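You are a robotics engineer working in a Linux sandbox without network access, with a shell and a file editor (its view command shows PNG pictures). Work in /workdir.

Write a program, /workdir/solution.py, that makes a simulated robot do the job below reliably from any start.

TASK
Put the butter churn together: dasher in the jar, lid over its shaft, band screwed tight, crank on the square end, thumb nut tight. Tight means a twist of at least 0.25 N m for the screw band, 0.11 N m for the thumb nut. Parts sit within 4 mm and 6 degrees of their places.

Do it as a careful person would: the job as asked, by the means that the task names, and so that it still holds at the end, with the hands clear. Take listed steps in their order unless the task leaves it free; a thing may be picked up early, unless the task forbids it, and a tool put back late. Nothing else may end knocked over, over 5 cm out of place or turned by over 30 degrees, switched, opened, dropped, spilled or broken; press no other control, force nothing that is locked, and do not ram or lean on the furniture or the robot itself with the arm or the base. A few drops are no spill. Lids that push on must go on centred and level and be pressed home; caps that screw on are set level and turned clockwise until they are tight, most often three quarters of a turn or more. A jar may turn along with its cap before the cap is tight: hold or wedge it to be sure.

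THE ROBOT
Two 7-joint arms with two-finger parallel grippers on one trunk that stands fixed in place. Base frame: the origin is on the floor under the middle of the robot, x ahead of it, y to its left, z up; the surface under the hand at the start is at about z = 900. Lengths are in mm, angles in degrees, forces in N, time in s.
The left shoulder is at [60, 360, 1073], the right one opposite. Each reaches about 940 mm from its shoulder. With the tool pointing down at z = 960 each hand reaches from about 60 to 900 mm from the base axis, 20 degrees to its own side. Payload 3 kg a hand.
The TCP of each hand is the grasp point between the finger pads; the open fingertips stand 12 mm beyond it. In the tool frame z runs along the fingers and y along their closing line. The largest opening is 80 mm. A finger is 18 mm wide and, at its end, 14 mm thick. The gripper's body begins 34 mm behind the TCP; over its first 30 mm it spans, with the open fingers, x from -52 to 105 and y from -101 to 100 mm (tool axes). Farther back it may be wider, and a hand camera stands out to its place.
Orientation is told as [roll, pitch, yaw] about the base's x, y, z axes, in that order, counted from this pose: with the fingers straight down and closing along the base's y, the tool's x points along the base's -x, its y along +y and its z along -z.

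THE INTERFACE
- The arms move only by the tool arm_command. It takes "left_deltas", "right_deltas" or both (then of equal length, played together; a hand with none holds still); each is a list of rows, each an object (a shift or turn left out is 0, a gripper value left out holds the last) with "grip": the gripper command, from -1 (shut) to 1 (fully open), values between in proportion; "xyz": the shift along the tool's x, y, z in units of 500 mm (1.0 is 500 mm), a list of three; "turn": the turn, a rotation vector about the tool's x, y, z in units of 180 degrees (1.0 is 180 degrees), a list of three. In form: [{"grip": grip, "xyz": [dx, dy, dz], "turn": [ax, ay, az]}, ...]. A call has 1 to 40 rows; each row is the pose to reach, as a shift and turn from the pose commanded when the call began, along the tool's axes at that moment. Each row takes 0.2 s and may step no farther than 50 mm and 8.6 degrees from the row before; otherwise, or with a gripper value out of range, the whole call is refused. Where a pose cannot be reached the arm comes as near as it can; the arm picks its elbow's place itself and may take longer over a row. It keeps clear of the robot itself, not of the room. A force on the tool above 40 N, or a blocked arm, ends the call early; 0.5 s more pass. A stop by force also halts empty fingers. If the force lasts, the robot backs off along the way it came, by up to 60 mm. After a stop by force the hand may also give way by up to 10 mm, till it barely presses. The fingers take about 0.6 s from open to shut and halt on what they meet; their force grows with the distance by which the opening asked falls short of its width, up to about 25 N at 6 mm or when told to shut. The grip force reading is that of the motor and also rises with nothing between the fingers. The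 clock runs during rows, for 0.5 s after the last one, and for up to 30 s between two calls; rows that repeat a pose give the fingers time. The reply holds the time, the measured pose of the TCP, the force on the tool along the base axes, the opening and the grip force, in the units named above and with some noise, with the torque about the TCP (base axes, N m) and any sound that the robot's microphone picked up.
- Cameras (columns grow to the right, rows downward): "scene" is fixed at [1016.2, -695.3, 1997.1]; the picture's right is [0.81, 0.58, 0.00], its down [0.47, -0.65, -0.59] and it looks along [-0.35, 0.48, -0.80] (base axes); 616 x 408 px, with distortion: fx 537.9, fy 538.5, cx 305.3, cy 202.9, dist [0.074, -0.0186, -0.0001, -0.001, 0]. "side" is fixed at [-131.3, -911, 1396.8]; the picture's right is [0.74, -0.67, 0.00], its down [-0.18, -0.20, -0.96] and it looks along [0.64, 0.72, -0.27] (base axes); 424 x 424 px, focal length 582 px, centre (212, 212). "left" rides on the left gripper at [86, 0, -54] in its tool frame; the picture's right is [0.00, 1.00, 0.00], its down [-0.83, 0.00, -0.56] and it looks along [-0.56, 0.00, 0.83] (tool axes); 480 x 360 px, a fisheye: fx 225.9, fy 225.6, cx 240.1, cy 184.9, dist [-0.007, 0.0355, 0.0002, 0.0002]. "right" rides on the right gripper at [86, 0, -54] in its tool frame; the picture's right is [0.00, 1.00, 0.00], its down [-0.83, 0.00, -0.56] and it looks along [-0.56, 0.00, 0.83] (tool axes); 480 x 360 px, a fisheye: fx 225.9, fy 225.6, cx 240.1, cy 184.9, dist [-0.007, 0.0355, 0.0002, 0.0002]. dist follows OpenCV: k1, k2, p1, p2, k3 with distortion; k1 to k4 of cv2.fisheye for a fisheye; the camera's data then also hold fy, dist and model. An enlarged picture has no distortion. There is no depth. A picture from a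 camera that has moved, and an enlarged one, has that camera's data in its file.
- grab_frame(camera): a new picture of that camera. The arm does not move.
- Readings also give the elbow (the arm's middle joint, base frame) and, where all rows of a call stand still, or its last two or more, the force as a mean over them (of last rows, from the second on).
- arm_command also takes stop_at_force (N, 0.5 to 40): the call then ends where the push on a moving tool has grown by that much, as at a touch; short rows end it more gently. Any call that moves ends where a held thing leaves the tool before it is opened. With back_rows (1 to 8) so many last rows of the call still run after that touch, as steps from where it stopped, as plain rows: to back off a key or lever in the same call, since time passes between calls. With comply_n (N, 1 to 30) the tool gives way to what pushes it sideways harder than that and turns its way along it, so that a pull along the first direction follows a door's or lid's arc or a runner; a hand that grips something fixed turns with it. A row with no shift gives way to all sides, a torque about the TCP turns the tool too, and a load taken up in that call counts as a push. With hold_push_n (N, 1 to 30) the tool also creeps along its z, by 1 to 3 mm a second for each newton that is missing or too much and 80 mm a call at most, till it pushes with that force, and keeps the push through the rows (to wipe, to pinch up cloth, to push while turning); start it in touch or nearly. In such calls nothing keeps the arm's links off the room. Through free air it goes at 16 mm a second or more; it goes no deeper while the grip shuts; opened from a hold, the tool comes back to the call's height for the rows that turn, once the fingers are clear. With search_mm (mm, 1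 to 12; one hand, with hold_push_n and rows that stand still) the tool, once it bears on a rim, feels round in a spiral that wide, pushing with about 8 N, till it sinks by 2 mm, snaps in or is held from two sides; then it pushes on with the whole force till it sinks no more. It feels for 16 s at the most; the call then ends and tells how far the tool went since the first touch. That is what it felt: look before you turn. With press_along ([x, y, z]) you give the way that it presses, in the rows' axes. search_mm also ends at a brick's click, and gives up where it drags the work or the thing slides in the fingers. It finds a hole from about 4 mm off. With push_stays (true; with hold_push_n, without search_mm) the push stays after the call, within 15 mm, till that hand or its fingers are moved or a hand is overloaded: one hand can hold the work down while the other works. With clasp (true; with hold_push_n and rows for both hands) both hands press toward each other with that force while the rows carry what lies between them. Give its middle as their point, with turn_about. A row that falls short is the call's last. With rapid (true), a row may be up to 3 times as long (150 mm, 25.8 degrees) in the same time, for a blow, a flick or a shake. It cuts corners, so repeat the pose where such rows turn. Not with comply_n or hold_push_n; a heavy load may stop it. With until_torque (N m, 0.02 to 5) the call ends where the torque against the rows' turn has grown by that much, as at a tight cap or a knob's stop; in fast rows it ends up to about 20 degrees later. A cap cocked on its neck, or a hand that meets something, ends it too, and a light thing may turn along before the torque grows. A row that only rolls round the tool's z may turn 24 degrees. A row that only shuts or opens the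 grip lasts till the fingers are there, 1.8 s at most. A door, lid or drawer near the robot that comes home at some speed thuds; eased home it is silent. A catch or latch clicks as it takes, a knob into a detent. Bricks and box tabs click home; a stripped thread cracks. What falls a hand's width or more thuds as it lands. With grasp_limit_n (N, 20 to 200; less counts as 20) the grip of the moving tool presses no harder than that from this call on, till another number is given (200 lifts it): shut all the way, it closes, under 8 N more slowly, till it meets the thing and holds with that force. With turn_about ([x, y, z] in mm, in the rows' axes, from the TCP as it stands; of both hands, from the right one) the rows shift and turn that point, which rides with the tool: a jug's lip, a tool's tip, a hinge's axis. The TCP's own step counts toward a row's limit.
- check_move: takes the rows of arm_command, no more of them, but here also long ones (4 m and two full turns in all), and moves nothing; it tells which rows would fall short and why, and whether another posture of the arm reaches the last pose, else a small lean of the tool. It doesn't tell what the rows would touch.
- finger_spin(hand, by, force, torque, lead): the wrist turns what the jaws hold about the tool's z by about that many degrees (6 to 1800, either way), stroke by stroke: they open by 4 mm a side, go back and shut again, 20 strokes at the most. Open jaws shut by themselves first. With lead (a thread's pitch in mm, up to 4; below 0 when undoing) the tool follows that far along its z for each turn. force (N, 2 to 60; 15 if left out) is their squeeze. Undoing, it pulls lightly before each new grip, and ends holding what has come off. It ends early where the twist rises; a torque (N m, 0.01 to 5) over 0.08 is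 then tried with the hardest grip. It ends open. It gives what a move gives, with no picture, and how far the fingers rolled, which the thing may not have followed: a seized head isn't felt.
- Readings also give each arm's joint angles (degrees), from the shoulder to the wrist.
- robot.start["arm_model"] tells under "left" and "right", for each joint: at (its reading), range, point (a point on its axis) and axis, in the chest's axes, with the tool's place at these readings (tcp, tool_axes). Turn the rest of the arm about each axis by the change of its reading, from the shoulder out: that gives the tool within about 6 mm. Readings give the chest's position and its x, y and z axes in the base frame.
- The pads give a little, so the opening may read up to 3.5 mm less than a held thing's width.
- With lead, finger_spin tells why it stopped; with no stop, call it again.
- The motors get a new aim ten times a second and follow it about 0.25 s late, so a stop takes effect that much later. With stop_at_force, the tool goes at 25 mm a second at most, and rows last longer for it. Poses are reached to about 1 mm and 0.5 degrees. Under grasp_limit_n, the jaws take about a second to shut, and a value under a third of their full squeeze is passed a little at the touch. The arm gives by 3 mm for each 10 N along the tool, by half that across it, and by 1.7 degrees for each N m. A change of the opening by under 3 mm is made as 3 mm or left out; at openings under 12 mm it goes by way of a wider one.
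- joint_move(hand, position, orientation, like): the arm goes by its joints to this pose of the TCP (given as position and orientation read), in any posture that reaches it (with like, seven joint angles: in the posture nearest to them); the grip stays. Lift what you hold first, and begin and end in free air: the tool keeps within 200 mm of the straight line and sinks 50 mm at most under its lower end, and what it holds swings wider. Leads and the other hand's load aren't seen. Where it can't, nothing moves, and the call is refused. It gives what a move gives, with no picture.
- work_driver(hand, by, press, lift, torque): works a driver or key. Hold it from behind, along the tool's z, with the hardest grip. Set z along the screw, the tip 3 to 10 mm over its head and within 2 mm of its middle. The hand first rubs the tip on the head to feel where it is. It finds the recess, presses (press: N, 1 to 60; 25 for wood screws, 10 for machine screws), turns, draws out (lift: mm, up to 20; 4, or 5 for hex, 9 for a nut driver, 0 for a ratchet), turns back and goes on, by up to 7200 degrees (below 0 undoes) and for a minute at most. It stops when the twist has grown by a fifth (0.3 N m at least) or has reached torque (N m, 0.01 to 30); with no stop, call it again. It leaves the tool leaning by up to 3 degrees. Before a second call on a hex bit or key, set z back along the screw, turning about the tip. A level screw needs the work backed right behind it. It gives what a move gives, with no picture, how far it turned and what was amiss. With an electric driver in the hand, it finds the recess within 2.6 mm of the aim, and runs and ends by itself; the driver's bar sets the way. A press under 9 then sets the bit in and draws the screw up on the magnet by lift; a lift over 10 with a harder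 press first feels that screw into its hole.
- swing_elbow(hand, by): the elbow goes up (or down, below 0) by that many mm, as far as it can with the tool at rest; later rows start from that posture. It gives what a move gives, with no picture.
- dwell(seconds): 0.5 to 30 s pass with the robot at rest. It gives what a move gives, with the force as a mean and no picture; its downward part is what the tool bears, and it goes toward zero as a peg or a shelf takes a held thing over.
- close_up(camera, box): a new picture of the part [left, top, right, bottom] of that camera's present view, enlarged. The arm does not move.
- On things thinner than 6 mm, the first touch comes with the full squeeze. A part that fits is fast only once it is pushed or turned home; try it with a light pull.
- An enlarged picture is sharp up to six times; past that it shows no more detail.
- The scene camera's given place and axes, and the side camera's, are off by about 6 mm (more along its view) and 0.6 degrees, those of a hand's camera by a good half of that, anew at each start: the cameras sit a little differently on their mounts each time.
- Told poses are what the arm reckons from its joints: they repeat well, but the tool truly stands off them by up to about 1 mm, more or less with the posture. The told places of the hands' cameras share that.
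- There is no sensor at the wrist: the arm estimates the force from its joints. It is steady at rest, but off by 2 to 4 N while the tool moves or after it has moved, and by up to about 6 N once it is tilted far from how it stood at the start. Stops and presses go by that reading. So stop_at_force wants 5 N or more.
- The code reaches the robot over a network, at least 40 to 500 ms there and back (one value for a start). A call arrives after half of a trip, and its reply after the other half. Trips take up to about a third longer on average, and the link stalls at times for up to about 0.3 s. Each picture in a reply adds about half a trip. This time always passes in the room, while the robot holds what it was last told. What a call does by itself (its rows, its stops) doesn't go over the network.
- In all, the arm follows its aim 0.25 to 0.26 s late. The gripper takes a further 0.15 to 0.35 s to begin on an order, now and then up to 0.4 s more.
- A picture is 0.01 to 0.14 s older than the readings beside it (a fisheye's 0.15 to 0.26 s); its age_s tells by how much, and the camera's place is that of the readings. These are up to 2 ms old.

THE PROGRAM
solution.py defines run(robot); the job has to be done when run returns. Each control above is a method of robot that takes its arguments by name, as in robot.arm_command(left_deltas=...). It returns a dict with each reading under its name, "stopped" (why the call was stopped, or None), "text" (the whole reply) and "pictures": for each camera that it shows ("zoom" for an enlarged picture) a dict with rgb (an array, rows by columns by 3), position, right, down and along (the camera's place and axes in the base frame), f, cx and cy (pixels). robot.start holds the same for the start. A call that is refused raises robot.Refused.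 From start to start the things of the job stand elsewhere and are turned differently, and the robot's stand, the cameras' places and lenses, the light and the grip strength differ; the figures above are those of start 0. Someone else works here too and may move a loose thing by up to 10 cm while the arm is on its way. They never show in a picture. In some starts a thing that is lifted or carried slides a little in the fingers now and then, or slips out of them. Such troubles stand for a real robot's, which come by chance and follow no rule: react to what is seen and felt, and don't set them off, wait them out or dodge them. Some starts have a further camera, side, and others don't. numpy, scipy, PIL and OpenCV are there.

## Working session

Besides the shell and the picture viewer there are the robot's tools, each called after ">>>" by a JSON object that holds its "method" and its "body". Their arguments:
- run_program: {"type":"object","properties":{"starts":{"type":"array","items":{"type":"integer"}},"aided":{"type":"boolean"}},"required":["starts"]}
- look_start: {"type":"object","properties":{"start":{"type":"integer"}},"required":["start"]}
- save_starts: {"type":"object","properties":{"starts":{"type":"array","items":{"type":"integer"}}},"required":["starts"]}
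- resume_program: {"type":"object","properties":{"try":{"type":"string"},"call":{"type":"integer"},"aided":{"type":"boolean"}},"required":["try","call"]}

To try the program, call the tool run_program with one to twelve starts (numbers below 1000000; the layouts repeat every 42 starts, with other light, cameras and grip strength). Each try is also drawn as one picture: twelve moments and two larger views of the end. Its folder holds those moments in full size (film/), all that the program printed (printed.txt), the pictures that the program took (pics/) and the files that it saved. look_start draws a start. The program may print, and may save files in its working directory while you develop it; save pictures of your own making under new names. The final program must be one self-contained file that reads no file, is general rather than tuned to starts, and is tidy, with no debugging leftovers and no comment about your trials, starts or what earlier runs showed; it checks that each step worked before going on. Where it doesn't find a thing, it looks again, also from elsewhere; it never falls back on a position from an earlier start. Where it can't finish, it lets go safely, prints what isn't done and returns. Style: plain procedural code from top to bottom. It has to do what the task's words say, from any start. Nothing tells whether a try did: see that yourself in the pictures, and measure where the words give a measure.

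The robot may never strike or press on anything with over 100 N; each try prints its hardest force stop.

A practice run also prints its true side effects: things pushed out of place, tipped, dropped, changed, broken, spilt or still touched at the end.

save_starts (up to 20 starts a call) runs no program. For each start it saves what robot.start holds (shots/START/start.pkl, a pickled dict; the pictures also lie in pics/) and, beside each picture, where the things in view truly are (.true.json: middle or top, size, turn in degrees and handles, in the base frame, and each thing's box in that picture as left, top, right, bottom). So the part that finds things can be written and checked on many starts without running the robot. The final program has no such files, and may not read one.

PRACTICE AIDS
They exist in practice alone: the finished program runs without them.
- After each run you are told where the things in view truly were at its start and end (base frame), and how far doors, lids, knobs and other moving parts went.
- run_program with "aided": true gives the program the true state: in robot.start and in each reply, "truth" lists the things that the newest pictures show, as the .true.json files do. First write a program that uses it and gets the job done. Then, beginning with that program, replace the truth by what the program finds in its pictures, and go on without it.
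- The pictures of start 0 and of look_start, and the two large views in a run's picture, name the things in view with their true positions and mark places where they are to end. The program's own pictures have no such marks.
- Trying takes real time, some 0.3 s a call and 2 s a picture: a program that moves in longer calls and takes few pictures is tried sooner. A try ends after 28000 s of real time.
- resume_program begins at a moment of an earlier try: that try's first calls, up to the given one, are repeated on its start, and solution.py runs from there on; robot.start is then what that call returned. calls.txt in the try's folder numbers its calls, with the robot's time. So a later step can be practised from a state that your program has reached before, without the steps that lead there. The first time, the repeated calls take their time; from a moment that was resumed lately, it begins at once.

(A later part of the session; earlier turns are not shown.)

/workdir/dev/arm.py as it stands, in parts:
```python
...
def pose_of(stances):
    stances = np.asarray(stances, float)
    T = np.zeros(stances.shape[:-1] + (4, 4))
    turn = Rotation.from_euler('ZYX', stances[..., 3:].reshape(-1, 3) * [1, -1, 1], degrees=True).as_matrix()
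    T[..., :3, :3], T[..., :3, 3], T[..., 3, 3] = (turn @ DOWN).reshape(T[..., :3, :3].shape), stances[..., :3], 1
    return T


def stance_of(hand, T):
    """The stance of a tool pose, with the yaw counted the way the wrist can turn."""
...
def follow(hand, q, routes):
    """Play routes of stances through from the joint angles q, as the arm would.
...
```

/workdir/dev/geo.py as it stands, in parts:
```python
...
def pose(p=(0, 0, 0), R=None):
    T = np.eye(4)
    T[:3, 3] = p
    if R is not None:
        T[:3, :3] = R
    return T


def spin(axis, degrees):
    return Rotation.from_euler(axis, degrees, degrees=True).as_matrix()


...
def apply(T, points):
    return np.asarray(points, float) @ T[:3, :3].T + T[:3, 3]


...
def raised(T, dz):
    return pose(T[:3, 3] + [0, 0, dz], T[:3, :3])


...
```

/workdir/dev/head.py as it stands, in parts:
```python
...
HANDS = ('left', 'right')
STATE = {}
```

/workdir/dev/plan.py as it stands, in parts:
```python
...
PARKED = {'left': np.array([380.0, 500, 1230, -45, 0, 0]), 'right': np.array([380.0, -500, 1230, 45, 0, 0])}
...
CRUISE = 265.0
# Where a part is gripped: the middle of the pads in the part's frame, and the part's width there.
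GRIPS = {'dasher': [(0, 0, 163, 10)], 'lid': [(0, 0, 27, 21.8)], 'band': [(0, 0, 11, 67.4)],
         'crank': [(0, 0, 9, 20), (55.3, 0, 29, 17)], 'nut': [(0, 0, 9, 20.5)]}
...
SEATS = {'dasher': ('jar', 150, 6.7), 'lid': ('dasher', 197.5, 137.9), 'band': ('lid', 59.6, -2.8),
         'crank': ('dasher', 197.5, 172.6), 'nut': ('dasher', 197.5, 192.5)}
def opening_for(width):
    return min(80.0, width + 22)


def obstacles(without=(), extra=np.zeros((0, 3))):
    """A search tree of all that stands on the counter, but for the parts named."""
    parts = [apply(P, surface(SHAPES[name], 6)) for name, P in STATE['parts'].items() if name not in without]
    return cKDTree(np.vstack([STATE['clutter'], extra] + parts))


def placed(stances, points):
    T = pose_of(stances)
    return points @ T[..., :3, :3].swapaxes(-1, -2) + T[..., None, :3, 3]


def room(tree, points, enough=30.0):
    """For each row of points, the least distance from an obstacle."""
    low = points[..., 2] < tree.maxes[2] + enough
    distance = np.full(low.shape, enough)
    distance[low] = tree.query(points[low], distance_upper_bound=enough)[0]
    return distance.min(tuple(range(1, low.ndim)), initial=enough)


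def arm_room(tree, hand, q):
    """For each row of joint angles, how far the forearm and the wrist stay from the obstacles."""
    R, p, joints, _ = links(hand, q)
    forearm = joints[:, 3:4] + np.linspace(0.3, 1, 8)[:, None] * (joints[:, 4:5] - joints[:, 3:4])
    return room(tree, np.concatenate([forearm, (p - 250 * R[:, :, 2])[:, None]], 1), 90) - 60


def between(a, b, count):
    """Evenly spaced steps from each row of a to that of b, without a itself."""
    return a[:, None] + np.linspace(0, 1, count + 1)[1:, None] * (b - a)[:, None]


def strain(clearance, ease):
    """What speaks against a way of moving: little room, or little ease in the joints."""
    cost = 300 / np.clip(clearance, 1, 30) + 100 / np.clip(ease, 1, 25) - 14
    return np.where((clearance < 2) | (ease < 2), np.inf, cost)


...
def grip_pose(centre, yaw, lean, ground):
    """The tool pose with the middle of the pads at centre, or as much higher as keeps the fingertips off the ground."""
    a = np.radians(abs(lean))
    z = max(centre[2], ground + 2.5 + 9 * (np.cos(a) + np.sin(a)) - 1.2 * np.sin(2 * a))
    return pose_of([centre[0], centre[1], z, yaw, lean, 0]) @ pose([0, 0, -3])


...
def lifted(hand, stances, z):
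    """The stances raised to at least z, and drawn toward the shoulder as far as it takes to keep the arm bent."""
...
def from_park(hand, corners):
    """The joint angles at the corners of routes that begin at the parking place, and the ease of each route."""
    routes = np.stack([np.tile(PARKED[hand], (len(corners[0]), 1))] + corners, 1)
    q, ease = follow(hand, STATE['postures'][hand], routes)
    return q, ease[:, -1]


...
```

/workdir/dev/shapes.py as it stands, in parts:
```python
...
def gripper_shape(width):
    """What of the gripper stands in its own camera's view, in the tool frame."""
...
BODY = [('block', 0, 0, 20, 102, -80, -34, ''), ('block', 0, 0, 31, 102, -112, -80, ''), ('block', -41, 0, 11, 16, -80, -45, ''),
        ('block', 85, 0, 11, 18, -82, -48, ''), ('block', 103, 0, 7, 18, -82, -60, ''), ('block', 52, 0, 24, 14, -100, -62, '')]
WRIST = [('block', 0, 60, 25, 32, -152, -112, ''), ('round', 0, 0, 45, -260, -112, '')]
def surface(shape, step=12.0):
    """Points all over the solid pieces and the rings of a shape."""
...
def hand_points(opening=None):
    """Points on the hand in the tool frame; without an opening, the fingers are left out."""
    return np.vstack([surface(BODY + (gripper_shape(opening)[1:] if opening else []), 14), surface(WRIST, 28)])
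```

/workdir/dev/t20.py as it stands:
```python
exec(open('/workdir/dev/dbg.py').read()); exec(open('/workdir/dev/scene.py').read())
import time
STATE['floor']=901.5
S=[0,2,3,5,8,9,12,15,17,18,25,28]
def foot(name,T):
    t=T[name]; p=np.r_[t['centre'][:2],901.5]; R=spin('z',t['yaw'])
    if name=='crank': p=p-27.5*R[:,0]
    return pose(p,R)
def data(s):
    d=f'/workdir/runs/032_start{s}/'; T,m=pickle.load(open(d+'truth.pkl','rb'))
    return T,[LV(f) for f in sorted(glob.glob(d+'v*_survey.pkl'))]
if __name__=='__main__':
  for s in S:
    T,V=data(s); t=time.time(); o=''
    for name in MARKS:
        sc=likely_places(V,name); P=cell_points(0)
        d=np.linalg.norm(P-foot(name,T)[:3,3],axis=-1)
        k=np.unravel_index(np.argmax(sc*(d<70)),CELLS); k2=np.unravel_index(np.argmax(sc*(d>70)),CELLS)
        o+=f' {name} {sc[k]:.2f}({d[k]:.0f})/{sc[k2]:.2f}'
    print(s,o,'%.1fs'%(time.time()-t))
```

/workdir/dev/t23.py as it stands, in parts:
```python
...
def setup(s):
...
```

View /workdir/v/a.png

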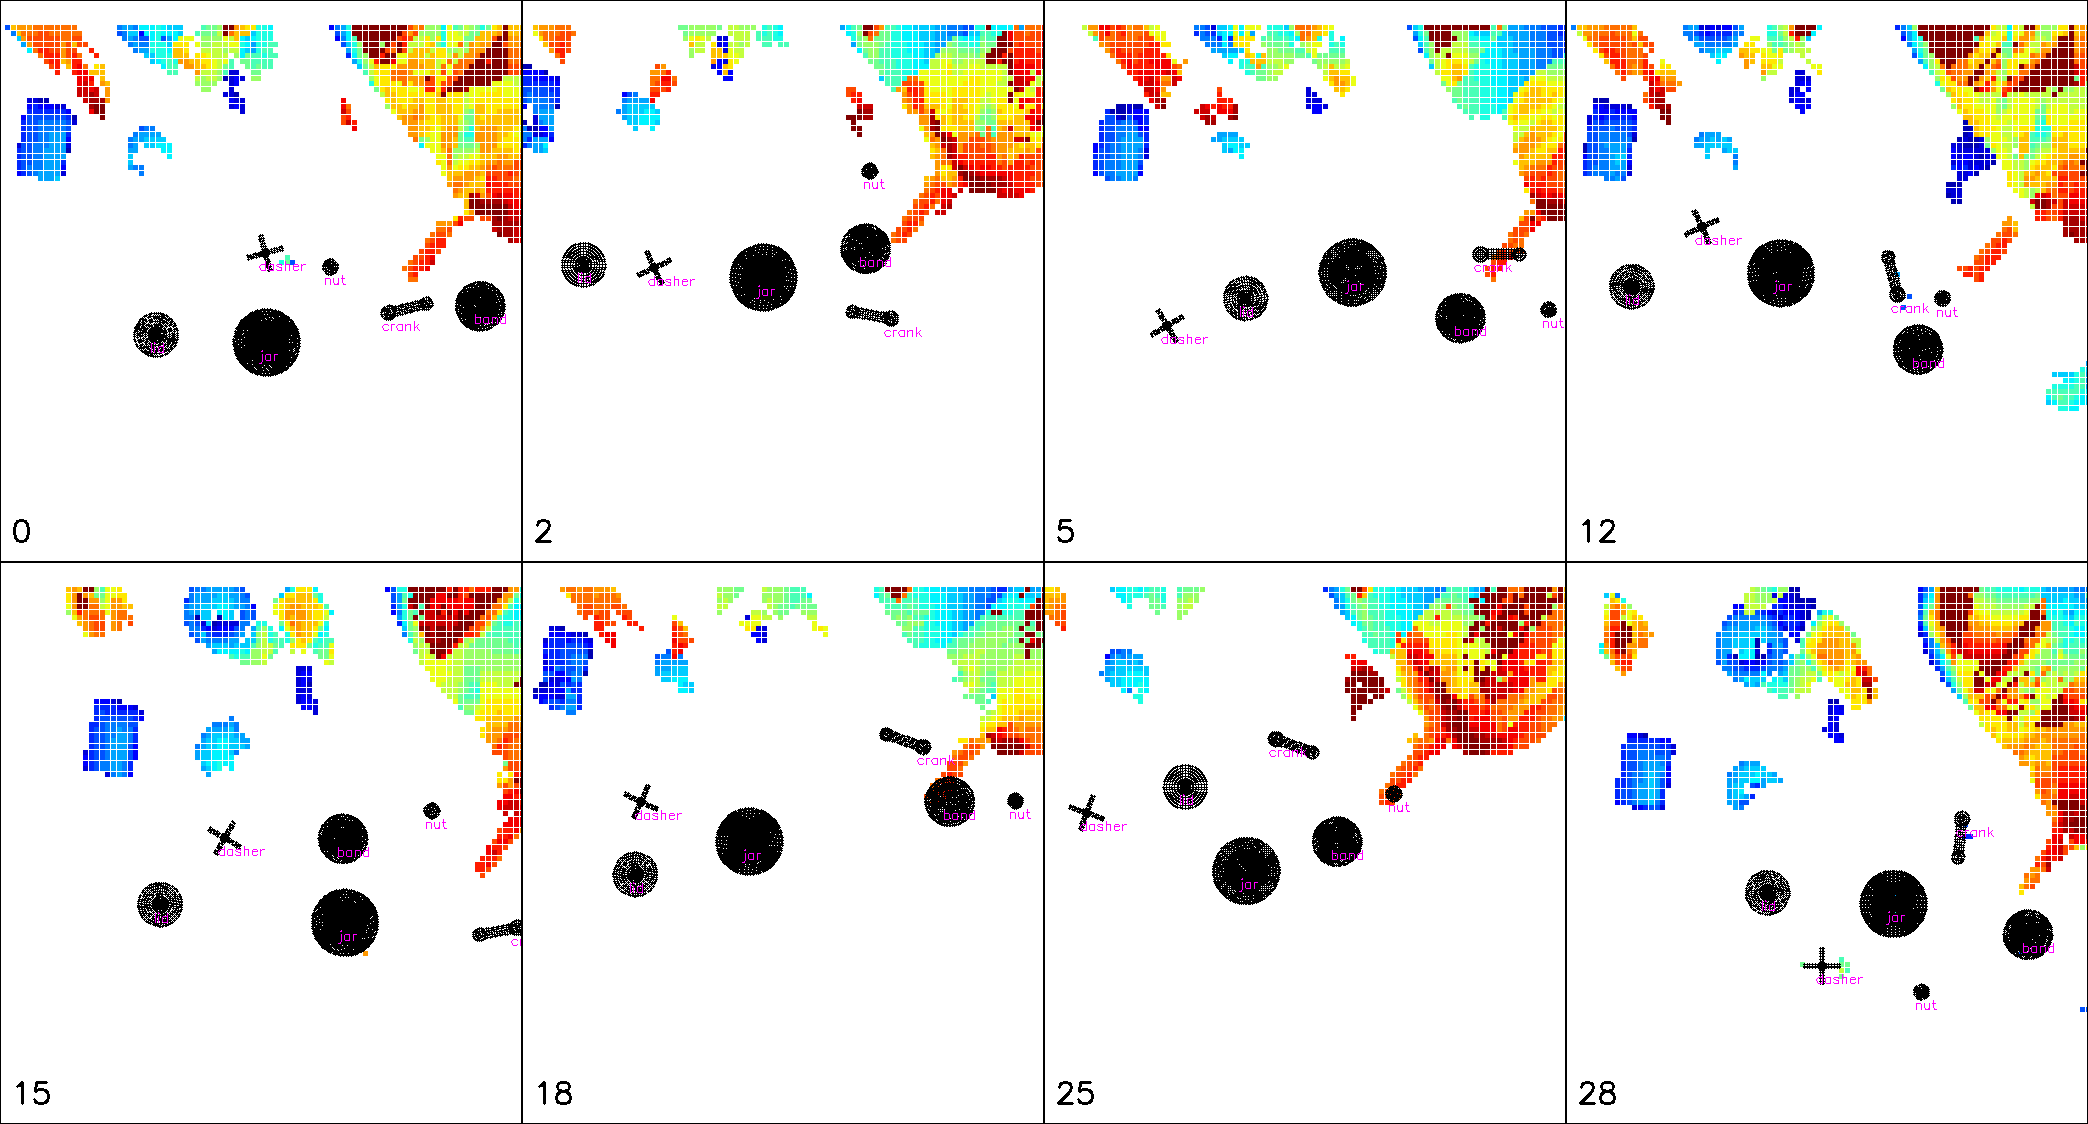

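```bash
cd /workdir/dev && cat > t26.py <<'E'
import sys; sys.argv=['x']
exec(open('/workdir/dev/t23.py').read())
for s in S:
    setup(s); C=STATE['clutter']; G=np.zeros(STATE['taken'].shape,bool)
    idx=np.round((C-np.r_[CORNER,STATE['floor']+8])/8).astype(int); G[tuple(idx.T)]=1
    L,n=ndimage.label(G,np.ones((3,3,3))); o=''
    for k in range(1,n+1):
        p=np.argwhere(L==k)*8+np.r_[CORNER,8]
        if p[:,2].min()>20 and p[:,0].min()<1000: o+=f' [{len(p)} at {p.mean(0).round()} z{p[:,2].min():.0f}-{p[:,2].max():.0f}]'
    print(s,o)
E
python3 t26.py
```

```text
0  [119 at [ 792. -242.  152.] z136-176] [76 at [943. 158.  52.] z32-72]
2 
3  [65 at [797. 155.  49.] z24-72]
5  [66 at [948. 103.  50.] z24-72]
8  [141 at [ 753. -249.  151.] z128-168] [85 at [896. 152.  50.] z24-80]
9 
12  [135 at [ 788. -237.  152.] z128-168]
15 
17 
18  [88 at [996. 152.  51.] z24-72]
25  [151 at [995. 254.  54.] z24-80]
28 
```

```bash
cd /workdir/dev && sed -i "s/'dasher': \[(0, 0, 163, 10)\]/'dasher': [(0, 0, 165, 10)]/" plan.py && cat >> plan.py <<'E'


def stroke_pose(name, yaw, lean):
    """The tool pose in which the band or the nut is gripped on the churn."""
    foot = STATE['parts'][name][:3, 3]
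    return grip_pose(foot + [0, 0, 17 if name == 'band' else 0], yaw, lean, foot[2] - 0.7)


def plan_arcs(name, hand, lean):
    """The arcs over which a hand can turn the band or the nut at this lean, each with its first yaw and its span."""
    yaws = np.round(stance_of(hand, stroke_pose(name, 0, 0))[3], -1) + np.arange(-520, 370, 10)
    grips = np.array([np.r_[stroke_pose(name, yaw, lean)[:3, 3], yaw, lean, 0] for yaw in yaws])
    first = np.flatnonzero(abs(stance_of(hand, pose_of(grips))[:, 3] - yaws) < 1)
    steps = first[:, None] - np.arange(17)
    tree = obstacles(['jar'] + list(STATE['fitted']))
    clearance = np.minimum.accumulate(room(tree, placed(grips, hand_points(opening_for(GRIPS[name][0][3]))))[steps], 1)
    over = grips[first] + [0, 0, 70, 0, 0, 0]
    high = lifted(hand, over, STATE['floor'] + CRUISE)
    routes = np.concatenate([np.stack([np.tile(PARKED[hand], (len(first), 1)), high, over], 1), grips[steps]], 1)
    ease = follow(hand, STATE['postures'][hand], routes)[1][:, 2:]
    cost = strain(clearance, ease) + 3000 / (10 * np.arange(17) + 1)
    cost[:, [0, 1, 2, 3, 8, 9, 10]] = np.inf
    return [{'hand': hand, 'lean': lean, 'yaw': yaws[k], 'span': 10 * row.argmin(), 'cost': row.min(), 'high': high[n]}
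            for n, (k, row) in enumerate(zip(first, cost)) if np.isfinite(row.min())]


def plan_band():
    """The easiest arc for turning the band, with the hand leaning so that the dasher's shaft passes its palm."""
    arcs = [arc for hand in HANDS for lean in (-42, -50) for arc in plan_arcs('band', hand, lean)]
    return min(arcs, key=lambda arc: arc['cost'] - 0.2 * arc['lean'], default=None)


def knob_pose(azimuth, lean):
    """The tool pose in which a hand holds the crank's knob from the side."""
    return pose_of(np.r_[STATE['parts']['crank'][:3, 3] + spin('z', azimuth) @ [55.3, 0, 29], azimuth + 180, lean, 0]) @ pose([0, 0, -3])


def plan_holds(hand):
    """The ways in which a hand can hold the crank from its own side, each with the azimuth at which the knob has to stand."""
    choices = [(azimuth * (1 if hand == 'left' else -1), lean) for azimuth in range(30, 180, 10) for lean in (62, 75)]
    hold, start = (stance_of(hand, np.array([knob_pose(*choice) @ pose([0, 0, -back]) for choice in choices])) for back in (0, 70))
    high = lifted(hand, start, STATE['floor'] + CRUISE + 60)
    q, ease = from_park(hand, [high, start, hold])
    tree = obstacles(STATE['fitted'])
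    path = np.concatenate([between(high, start, 4), between(start, hold, 3)], 1)
    cost = strain(np.minimum(room(tree, placed(path, hand_points(40))), arm_room(tree, hand, q[:, -1])), ease)
    return [{'hand': hand, 'azimuth': azimuth, 'lean': lean, 'high': high[k], 'cost': cost[k] + 0.05 * abs(abs(azimuth) - 110) - 0.2 * (lean - 75)}
            for k, (azimuth, lean) in enumerate(choices) if np.isfinite(cost[k])]


def plan_nut():
    """The easiest pair of an arc for turning the nut and a hold on the knob, such that the turning hand's camera faces away."""
    pairs = []
    for hand, helper in (HANDS, HANDS[::-1]):
        holds = plan_holds(helper)
        for arc in [arc for lean in (0, 10, 18) for arc in plan_arcs('nut', hand, lean)]:
            pairs += [(arc, hold) for hold in holds if (arc['yaw'] - hold['azimuth'] - 20) % 360 <= arc['span'] - 40]
    return min(pairs, key=lambda pair: pair[0]['cost'] + 0.3 * pair[0]['lean'] + pair[1]['cost'], default=None)
E
cat > t27.py <<'E'
import sys; sys.argv=['x']
exec(open('/workdir/dev/t23.py').read())
f=lambda d:{k:(round(float(v),1) if k not in('hand',) else v) for k,v in d.items() if k!='high'}
for s in S:
    setup(s); STATE['fitted']=[]; t=time.time()
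    for n in SEATS:
        g,e,z=SEATS[n]; STATE['parts'][n]=raised(STATE['parts'][g],z); STATE['fitted'].append(n)
        if n=='band': print(s,STATE['parts']['jar'][:2,3],f(plan_band()))
    p=plan_nut(); print('    ',*map(f,p or []),'%.0fs'%(time.time()-t))
E
python3 t27.py 2>&1 | grep -v Warn
```

```text
0 [662. -11.] {'hand': 'left', 'lean': -42.0, 'yaw': -110.0, 'span': 140.0, 'cost': 24.9}
     {'hand': 'right', 'lean': 0.0, 'yaw': 130.0, 'span': 160.0, 'cost': 18.6} {'hand': 'left', 'azimuth': 110.0, 'lean': 75.0, 'cost': 0.0} 1s
2 [755.  25.] {'hand': 'left', 'lean': -42.0, 'yaw': -130.0, 'span': 110.0, 'cost': 30.4}
     {'hand': 'left', 'lean': 18.0, 'yaw': 10.0, 'span': 110.0, 'cost': 33.2} {'hand': 'right', 'azimuth': -80.0, 'lean': 62.0, 'cost': 70.7} 1s
3 [508. 197.] {'hand': 'left', 'lean': -42.0, 'yaw': 20.0, 'span': 160.0, 'cost': 18.6}
     {'hand': 'left', 'lean': 0.0, 'yaw': -40.0, 'span': 160.0, 'cost': 18.6} {'hand': 'right', 'azimuth': -110.0, 'lean': 75.0, 'cost': 0.0} 1s
5 [762. -71.] {'hand': 'right', 'lean': -42.0, 'yaw': 190.0, 'span': 70.0, 'cost': 42.3}
     1s
8 [649.   1.] {'hand': 'left', 'lean': -42.0, 'yaw': -110.0, 'span': 140.0, 'cost': 24.6}
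     {'hand': 'left', 'lean': 0.0, 'yaw': -70.0, 'span': 160.0, 'cost': 18.6} {'hand': 'right', 'azimuth': -110.0, 'lean': 75.0, 'cost': 0.0} 1s
9 [555.  68.] {'hand': 'left', 'lean': -42.0, 'yaw': 10.0, 'span': 160.0, 'cost': 18.6}
     {'hand': 'left', 'lean': 0.0, 'yaw': -50.0, 'span': 160.0, 'cost': 18.6} {'hand': 'right', 'azimuth': -110.0, 'lean': 75.0, 'cost': 0.0} 1s
12 [761.  63.] {'hand': 'left', 'lean': -42.0, 'yaw': -120.0, 'span': 120.0, 'cost': 30.7}
     {'hand': 'left', 'lean': 18.0, 'yaw': 30.0, 'span': 130.0, 'cost': 25.9} {'hand': 'right', 'azimuth': -80.0, 'lean': 75.0, 'cost': 4.2} 1s
15 [ 636. -123.] {'hand': 'right', 'lean': -42.0, 'yaw': 190.0, 'span': 130.0, 'cost': 23.8}
     {'hand': 'right', 'lean': 0.0, 'yaw': 130.0, 'span': 160.0, 'cost': 18.6} {'hand': 'left', 'azimuth': 110.0, 'lean': 75.0, 'cost': 0.0} 1s
17 [586. 279.] {'hand': 'left', 'lean': -42.0, 'yaw': -20.0, 'span': 160.0, 'cost': 18.6}
     {'hand': 'left', 'lean': 0.0, 'yaw': -30.0, 'span': 160.0, 'cost': 18.6} {'hand': 'right', 'azimuth': -110.0, 'lean': 75.0, 'cost': 0.0} 1s
18 [752.  45.] {'hand': 'left', 'lean': -50.0, 'yaw': -120.0, 'span': 120.0, 'cost': 28.5}
     {'hand': 'left', 'lean': 18.0, 'yaw': 30.0, 'span': 130.0, 'cost': 26.3} {'hand': 'right', 'azimuth': -80.0, 'lean': 75.0, 'cost': 3.4} 1s
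25 [710.  81.] {'hand': 'left', 'lean': -42.0, 'yaw': -110.0, 'span': 120.0, 'cost': 25.8}
     {'hand': 'left', 'lean': 0.0, 'yaw': -60.0, 'span': 160.0, 'cost': 19.8} {'hand': 'right', 'azimuth': -110.0, 'lean': 75.0, 'cost': 0.0} 1s
28 [663. -98.] {'hand': 'right', 'lean': -42.0, 'yaw': 200.0, 'span': 120.0, 'cost': 25.0}
     {'hand': 'right', 'lean': 0.0, 'yaw': 130.0, 'span': 160.0, 'cost': 18.6} {'hand': 'left', 'azimuth': 110.0, 'lean': 75.0, 'cost': 0.0} 1s
```

```bash
cd /workdir/dev && cat > t26.py <<'E'
import sys; sys.argv=['x']
exec(open('/workdir/dev/t23.py').read())
STATE['parts']={'crank':pose([0,0,0]),'nut':pose([0,0,14.2])}
fine=lambda o:np.vstack([surface(BODY+gripper_shape(o)[1:],5),surface(WRIST,10)])
print('      ',np.arange(-70,71,10))
for lb in (50,62,75,85):
    t=cKDTree(apply(knob_pose(0,lb),fine(21)))
    print(lb,'lowest',apply(knob_pose(0,lb),fine(21))[:,2].min().round())
    for la in (0,10,18,26):
        print(lb,la,np.array([t.query(apply(stroke_pose('nut',d,la),fine(34)))[0].min() for d in range(-70,71,10)]).round())
E
python3 t26.py
```

```text
       [-70 -60 -50 -40 -30 -20 -10   0  10  20  30  40  50  60  70]
50 lowest -15.0
50 0 [0. 1. 1. 0. 3. 4. 5. 7. 5. 4. 3. 0. 1. 1. 0.]
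50 10 [ 1.  0.  0.  1.  9. 16. 17. 19. 17. 16.  9.  1.  0.  0.  1.]
50 18 [ 0.  0.  0.  1. 13. 23. 24. 26. 24. 23. 13.  1.  0.  0.  0.]
50 26 [ 1.  0.  1.  4. 18. 22. 27. 31. 27. 22. 18.  4.  1.  0.  1.]
62 lowest -39.0
62 0 [ 0.  2.  2.  2. 11. 19. 19. 21. 19. 19. 11.  2.  2.  2.  0.]
62 10 [ 1.  1.  0.  4. 16. 24. 30. 33. 30. 24. 16.  4.  0.  1.  1.]
62 18 [ 1.  0.  2.  8. 18. 24. 29. 34. 29. 24. 18.  8.  2.  0.  1.]
62 26 [ 1.  1.  4. 13. 20. 23. 28. 33. 28. 23. 20. 13.  4.  1.  1.]
75 lowest -61.0
75 0 [ 1.  2.  4.  7. 16. 23. 29. 33. 29. 23. 16.  7.  4.  2.  1.]
75 10 [ 2.  5.  8. 12. 18. 25. 31. 36. 31. 25. 18. 12.  8.  5.  2.]
75 18 [ 1.  5.  9. 13. 19. 26. 31. 36. 31. 26. 19. 13.  9.  5.  1.]
75 26 [ 1.  6. 10. 14. 21. 25. 30. 34. 30. 25. 21. 14. 10.  6.  1.]
85 lowest -75.0
85 0 [ 0.  6.  9. 12. 18. 24. 31. 35. 31. 24. 18. 12.  9.  6.  0.]
85 10 [ 7.  7. 10. 13. 19. 26. 32. 37. 32. 26. 19. 13. 10.  7.  7.]
85 18 [ 6.  7. 10. 14. 20. 26. 31. 36. 31. 26. 20. 14. 10.  7.  6.]
85 26 [ 5.  8. 11. 15. 21. 25. 30. 35. 30. 25. 21. 15. 11.  8.  5.]
```

```bash
cd /workdir/dev && python3 - <<'E'
s=open('plan.py').read()
i=s.index('def plan_nut')
s=s[:i]+'''def plan_nut():
    """The easiest pair of an arc for turning the nut and a hold on the knob, or None.

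    While the knob is held, the turning hand's camera has to face away from it: its strokes begin at a yaw of the
    knob's azimuth plus the hold's lead.
    """
    pairs = []
    for hand, helper in (HANDS, HANDS[::-1]):
        holds = [dict(hold, lead=lead, cost=hold['cost'] + 0.3 * abs(lead - 15)) for hold in plan_holds(helper) for lead in (5, 15, 25)]
        for arc in [arc for lean in (0, 10, 18, 26) for arc in plan_arcs('nut', hand, lean)]:
            pairs += [(arc, hold) for hold in holds if (arc['yaw'] - hold['azimuth'] - hold['lead']) % 360 <= arc['span'] - 35]
    return min(pairs, key=lambda pair: pair[0]['cost'] + 0.3 * pair[0]['lean'] + pair[1]['cost'], default=None)
'''
open('plan.py','w').write(s)
E
python3 t27.py 2>&1 | grep -v Warn | grep -A1 -E '^(2|5|12|18|25) '; cat /workdir/runs/0{14,15,16}*/printed.txt | grep -E "twist|turn t" | cut -c1-220 | head -30; ls /workdir/runs
```

```text
2 [755.  25.] {'hand': 'left', 'lean': -42.0, 'yaw': -130.0, 'span': 110.0, 'cost': 30.4}
     {'hand': 'left', 'lean': 26.0, 'yaw': 30.0, 'span': 130.0, 'cost': 25.2} {'hand': 'right', 'azimuth': -90.0, 'lean': 75.0, 'cost': 4.0, 'lead': 25.0} 1s
--
5 [762. -71.] {'hand': 'right', 'lean': -42.0, 'yaw': 190.0, 'span': 70.0, 'cost': 42.3}
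     {'hand': 'right', 'lean': 26.0, 'yaw': 90.0, 'span': 150.0, 'cost': 22.4} {'hand': 'left', 'azimuth': 80.0, 'lean': 75.0, 'cost': 5.2, 'lead': 5.0} 1s
--
12 [761.  63.] {'hand': 'left', 'lean': -42.0, 'yaw': -120.0, 'span': 120.0, 'cost': 30.7}
     {'hand': 'left', 'lean': 26.0, 'yaw': 40.0, 'span': 140.0, 'cost': 23.4} {'hand': 'right', 'azimuth': -80.0, 'lean': 75.0, 'cost': 4.2, 'lead': 15.0} 1s
--
18 [752.  45.] {'hand': 'left', 'lean': -50.0, 'yaw': -120.0, 'span': 120.0, 'cost': 28.5}
     {'hand': 'left', 'lean': 26.0, 'yaw': 30.0, 'span': 130.0, 'cost': 23.6} {'hand': 'right', 'azimuth': -80.0, 'lean': 75.0, 'cost': 3.4, 'lead': 15.0} 1s
25 [710.  81.] {'hand': 'left', 'lean': -42.0, 'yaw': -110.0, 'span': 120.0, 'cost': 25.8}
     {'hand': 'left', 'lean': 0.0, 'yaw': -60.0, 'span': 160.0, 'cost': 19.8} {'hand': 'right', 'azimuth': -110.0, 'lean': 75.0, 'cost': 0.0, 'lead': 15.0} 1s
turn t 329.5 [536.6, 18.6, 1056.3] [120.1 -42.   -0.4] F [0.3, 2.8, 10.8] M [-0.06, 0.27, 0.21] w 67.9 42.3 
twist [-0.08  0.13  0.17] [0.1 0.  9.3] -103.0
turn t 341.4 [536.8, 20.4, 1055.7] [120.4 -42.2  -0.4] F [1.1, 3.2, 16.8] M [-0.06, 0.16, 0.32] w 67.9 42.9 
twist [-0.07  0.07  0.24] [ 1.2  1.7 17.2] -103.0
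turn t 352.9 [537.0, 22.2, 1054.5] [120.  -42.3  -1. ] F [2.6, 2.3, 23.0] M [-0.04, 0.18, 0.35] w 67.5 43.2 
twist [-0.15 -0.1   0.46] [ 0.9  1.  21.7] -104.0
turn t 364.5 [538.2, 24.4, 1051.8] [120.3 -42.4  -0.7] F [-0.6, 2.4, 27.7] M [0.04, 0.26, 0.6] w 67.5 42.9 
twist [-0.14  0.2   0.33] [ 0.4  0.6 26.3] -104.0
003_start0
004_start20
005_start20
006_start20
007_start20
008_start2
009_start20
010_start20
011_start20
012_start20
013_start20
014_start20
015_start20
016_start20
017_start0
017_start17
017_start2
017_start28
017_start5
017_start8
018_start20
019_start20
020_start20
021_start20
022_start20
023_start20
024_start20
025_start20
026_start20
027_start20
028_start20
029_start20
030_start20
031_start20
032_start0
032_start12
032_start15
032_start17
032_start18
032_start2
032_start25
032_start28
032_start3
032_start5
032_start8
032_start9
033_start3
```

```bash
cd /workdir && cat dev/e26.py; for r in 029 030 031; do echo == $r; grep -vE "^(back|near|in |locate)" runs/${r}_start20/printed.txt | cut -c1-230 | head -24; done
```

```text
def rel():
    T = truth(STATE['read'])
    if 'crank' not in T or 'nut' not in T: T = truth()
    return (T['nut']['yaw'] - T['crank']['yaw']) % 360, T['crank']['yaw'], T['jar']['yaw'], T['jar']['centre'][:2]
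def run(robot):
    resume(robot, 20)
    STATE['mounts'] = pickle.load(open('/workdir/runs/018_start20/mount.pkl', 'rb'))
    h = 'right'; b = 'left'; act('grab_frame', camera='scene')
    N = pose([539.8, 20.5, 1095.5])
    for limit in (0.1, 0.1, 0.15, 0.15, 0.2, 0.2, 0.25, 0.25, 0.3, 0.3, 0.4, 0.4, 0.6):
        g = aim(N[:3, 3] + [0, 0, 11], 155); move(h, g)
        jaws(h, 0); M = [reading(h, 'moment')[2]]; F = [reading(b, 'force')]; w = reading(h, 'grip_width')
        ok = send({h: [g @ pose(R=spin('z', a)) for a in range(3, 40, 3)]}, until_torque=limit); M.append(reading(h, 'moment')[2]); F.append(reading(b, 'force'))
        a = 155 - stance_of(h, tool(h))[3]; w2 = reading(h, 'grip_width'); now = rel(); r = STATE['read']
        if 'crack' in r['text'] or 'sound' in r['text']: print(r['text'])
        jaws(h, 32); M.append(reading(h, 'moment')[2]); F.append(reading(b, 'force'))
        print(limit, ok, '%.0f' % a, w, w2, 'M', np.array(M), 'tang', np.array(F) @ spin('z', 135)[:, 1] * -0.0553, now)
        if not ok: last = r['stopped']
    print(last)
== 029
{'name': 'thumb nut', 'centre': [540.0, 23.0, 1101.0], 'size': [21.0, 21.0, 14.0], 'yaw': -137.0, 'tilt': 0, 'foot_top_z': [1094.0, 1108.0]}
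3 [-2.   2.   5.8] M [0.06 0.06 0.12 0.18 0.16 0.21 0.07 0.03] (65.0, 103.0, 162.0, [540.0, 24.0]) (65.0, 103.0, 162.0, [540.0, 24.0]) 1107.3
3 [0.1 0.9 6.2] M [0.09 0.08 0.03 0.14 0.07 0.04 0.08 0.03] (64.0, 58.0, 162.0, [540.0, 24.0]) (64.0, 58.0, 162.0, [540.0, 24.0]) 1107.7
5 [ 1.   1.3 11.2] M [0.2  0.22 0.08 0.06 0.09 0.12 0.09 0.09] (62.0, 17.0, 162.0, [540.0, 24.0]) (63.0, 16.0, 162.0, [540.0, 24.0]) 1107.5
5 [ 0.9  1.1 10.8] M [0.15 0.14 0.2  0.1  0.02 0.11 0.04 0.04] (62.0, -29.0, 162.0, [540.0, 24.0]) (62.0, -29.0, 162.0, [540.0, 24.0]) 1107.8
7 [ 2.  2. 11.] M [ 0.02 -0.05  0.05  0.11  0.08  0.11  0.08  0.05] (58.0, -70.0, 162.0, [540.0, 24.0]) (58.0, -70.0, 162.0, [540.0, 24.0]) 1107.7
7 [ 0.5  1.1 13.4] M [0.02 0.01 0.2  0.18 0.11 0.24 0.23 0.13] (56.0, -113.0, 162.0, [540.0, 24.0]) (56.0, -113.0, 162.0, [540.0, 24.0]) 1107.8
9 [ 0.1  1.5 15.9] M [0.08 0.04 0.2  0.1  0.18 0.19 0.22 0.13] (52.0, -154.0, 162.0, [540.0, 24.0]) (53.0, -155.0, 162.0, [540.0, 24.0]) 1107.2
9 [ 0.5  0.2 16.9] M [ 0.09 -0.02  0.07  0.18  0.06  0.1   0.21  0.1 ] (52.0, 162.0, 162.0, [540.0, 24.0]) (51.0, 162.0, 162.0, [540.0, 24.0]) 1107.1
== 030
(51.0, 142.0, 159.0, [541.0, 22.0])
[ 147.5   70.2 -126.9  157.   107.2   60.8  -78.3]
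(51.0, 138.0, 159.0, [541.0, 22.0])
turned t 855.8 [540.0, 21.0, 1107.9] [119.8   0.1   0. ] F [0.6, 0.8, 1.6] M [0.08, 0.14, 0.15] w 19.9 42.8 
M [0.16 0.23 0.12 0.15 0.09] tang [0.06 0.14 0.16 0.17 0.07] (25.0, 132.0, 159.0, [541.0, 22.0]) (25.0, 134.0, 159.0, [541.0, 22.0])
turned t 862.6 [539.9, 20.6, 1108.0] [120.   -0.2  -0.2] F [1.0, 0.5, 2.2] M [0.04, 0.1, 0.16] w 18.9 43.1 
M [0.02 0.12 0.22 0.16 0.03] tang [0.08 0.09 0.18 0.18 0.11] (10.0, 132.0, 157.0, [541.0, 21.0]) (10.0, 135.0, 157.0, [541.0, 21.0])
turned t 869.6 [539.7, 20.7, 1108.9] [120.3   0.1  -0.2] F [-1.4, 0.2, 0.7] M [0.11, -0.02, 0.17] w 19.9 42.8 
M [0.15 0.24 0.25 0.17 0.06] tang [0.11 0.16 0.16 0.15 0.07] (344.0, 131.0, 157.0, [541.0, 20.0]) (344.0, 134.0, 157.0, [542.0, 21.0])
turned t 876.4 [539.6, 20.4, 1108.7] [120.   -0.1  -0.1] F [0.6, -0.2, -0.2] M [0.12, 0.14, 0.28] w 18.5 43.1 
M [0.16 0.31 0.26 0.28 0.14] tang [0.07 0.03 0.14 0.13 0.02] (326.0, 131.0, 157.0, [541.0, 20.0]) (326.0, 135.0, 157.0, [542.0, 21.0])
turned t 883.4 [539.9, 20.0, 1108.7] [119.9   0.2  -0.1] F [1.2, 1.6, 0.8] M [0.05, -0.03, 0.08] w 19.6 43.2 
M [0.04 0.23 0.25 0.08 0.08] tang [0.   0.13 0.2  0.03 0.02] (315.0, 132.0, 157.0, [541.0, 20.0]) (315.0, 135.0, 157.0, [542.0, 21.0])
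turned t 890.3 [539.8, 20.5, 1108.6] [119.9  -0.1  -0.2] F [0.5, 0.7, 0.7] M [0.06, 0.1, 0.17] w 19.6 43.3 
M [0.16 0.41 0.36 0.17 0.13] tang [0.14 0.38 0.25 0.09 0.04] (313.0, 132.0, 157.0, [541.0, 20.0]) (313.0, 134.0, 157.0, [542.0, 20.0])
== 031
0.1 False 9 19.6 19.6 M [0.18 0.16 0.16] tang [0.06 0.09 0.09] (45.0, 132.0, 159.0, [540.0, 22.0])
0.1 False 2 18.9 18.9 M [0.11 0.13 0.14] tang [0.09 0.17 0.16] (42.0, 133.0, 159.0, [541.0, 22.0])
0.15 False 4 18.9 18.9 M [0.04 0.03 0.04] tang [0.16 0.13 0.12] (40.0, 133.0, 159.0, [541.0, 22.0])
0.15 False 5 18.9 18.9 M [0.   0.01 0.02] tang [0.11 0.05 0.05] (39.0, 132.0, 159.0, [541.0, 22.0])
0.2 False 29 18.9 18.9 M [0.12 0.16 0.17] tang [0.08 0.14 0.14] (19.0, 130.0, 158.0, [541.0, 21.0])
0.2 False 28 19.9 19.9 M [0.1  0.19 0.17] tang [0.14 0.06 0.04] (354.0, 129.0, 158.0, [541.0, 21.0])
0.25 False 22 18.9 18.9 M [-0.07  0.13  0.13] tang [0.01 0.08 0.07] (341.0, 129.0, 158.0, [541.0, 21.0])
0.25 True 39 19.9 18.9 M [0.27 0.11 0.01] tang [0.1  0.05 0.05] (320.0, 131.0, 158.0, [541.0, 21.0])
0.3 False 8 18.9 18.9 M [0.11 0.16 0.14] tang [0.09 0.18 0.08] (315.0, 126.0, 157.0, [542.0, 21.0])
0.3 False 15 18.9 18.9 M [0.15 0.11 0.04] tang [0.07 0.06 0.04] (313.0, 122.0, 155.0, [541.0, 19.0])
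0.4 False 17 18.9 18.9 M [-0.05  0.11  0.07] tang [ 0.01  0.03 -0.01] (313.0, 120.0, 154.0, [541.0, 19.0])
0.4 False 24 19.9 18.9 M [0.06 0.14 0.07] tang [-0.01  0.02 -0.02] (309.0, 116.0, 154.0, [541.0, 19.0])
0.6 True 39 19.9 18.9 M [0.02 0.37 0.16] tang [-0.02  0.18  0.  ] (294.0, 115.0, 154.0, [541.0, 19.0])
stopped in row 9 (right hand): the torque grew by the amount asked; the commanded pose is now the measured one
```

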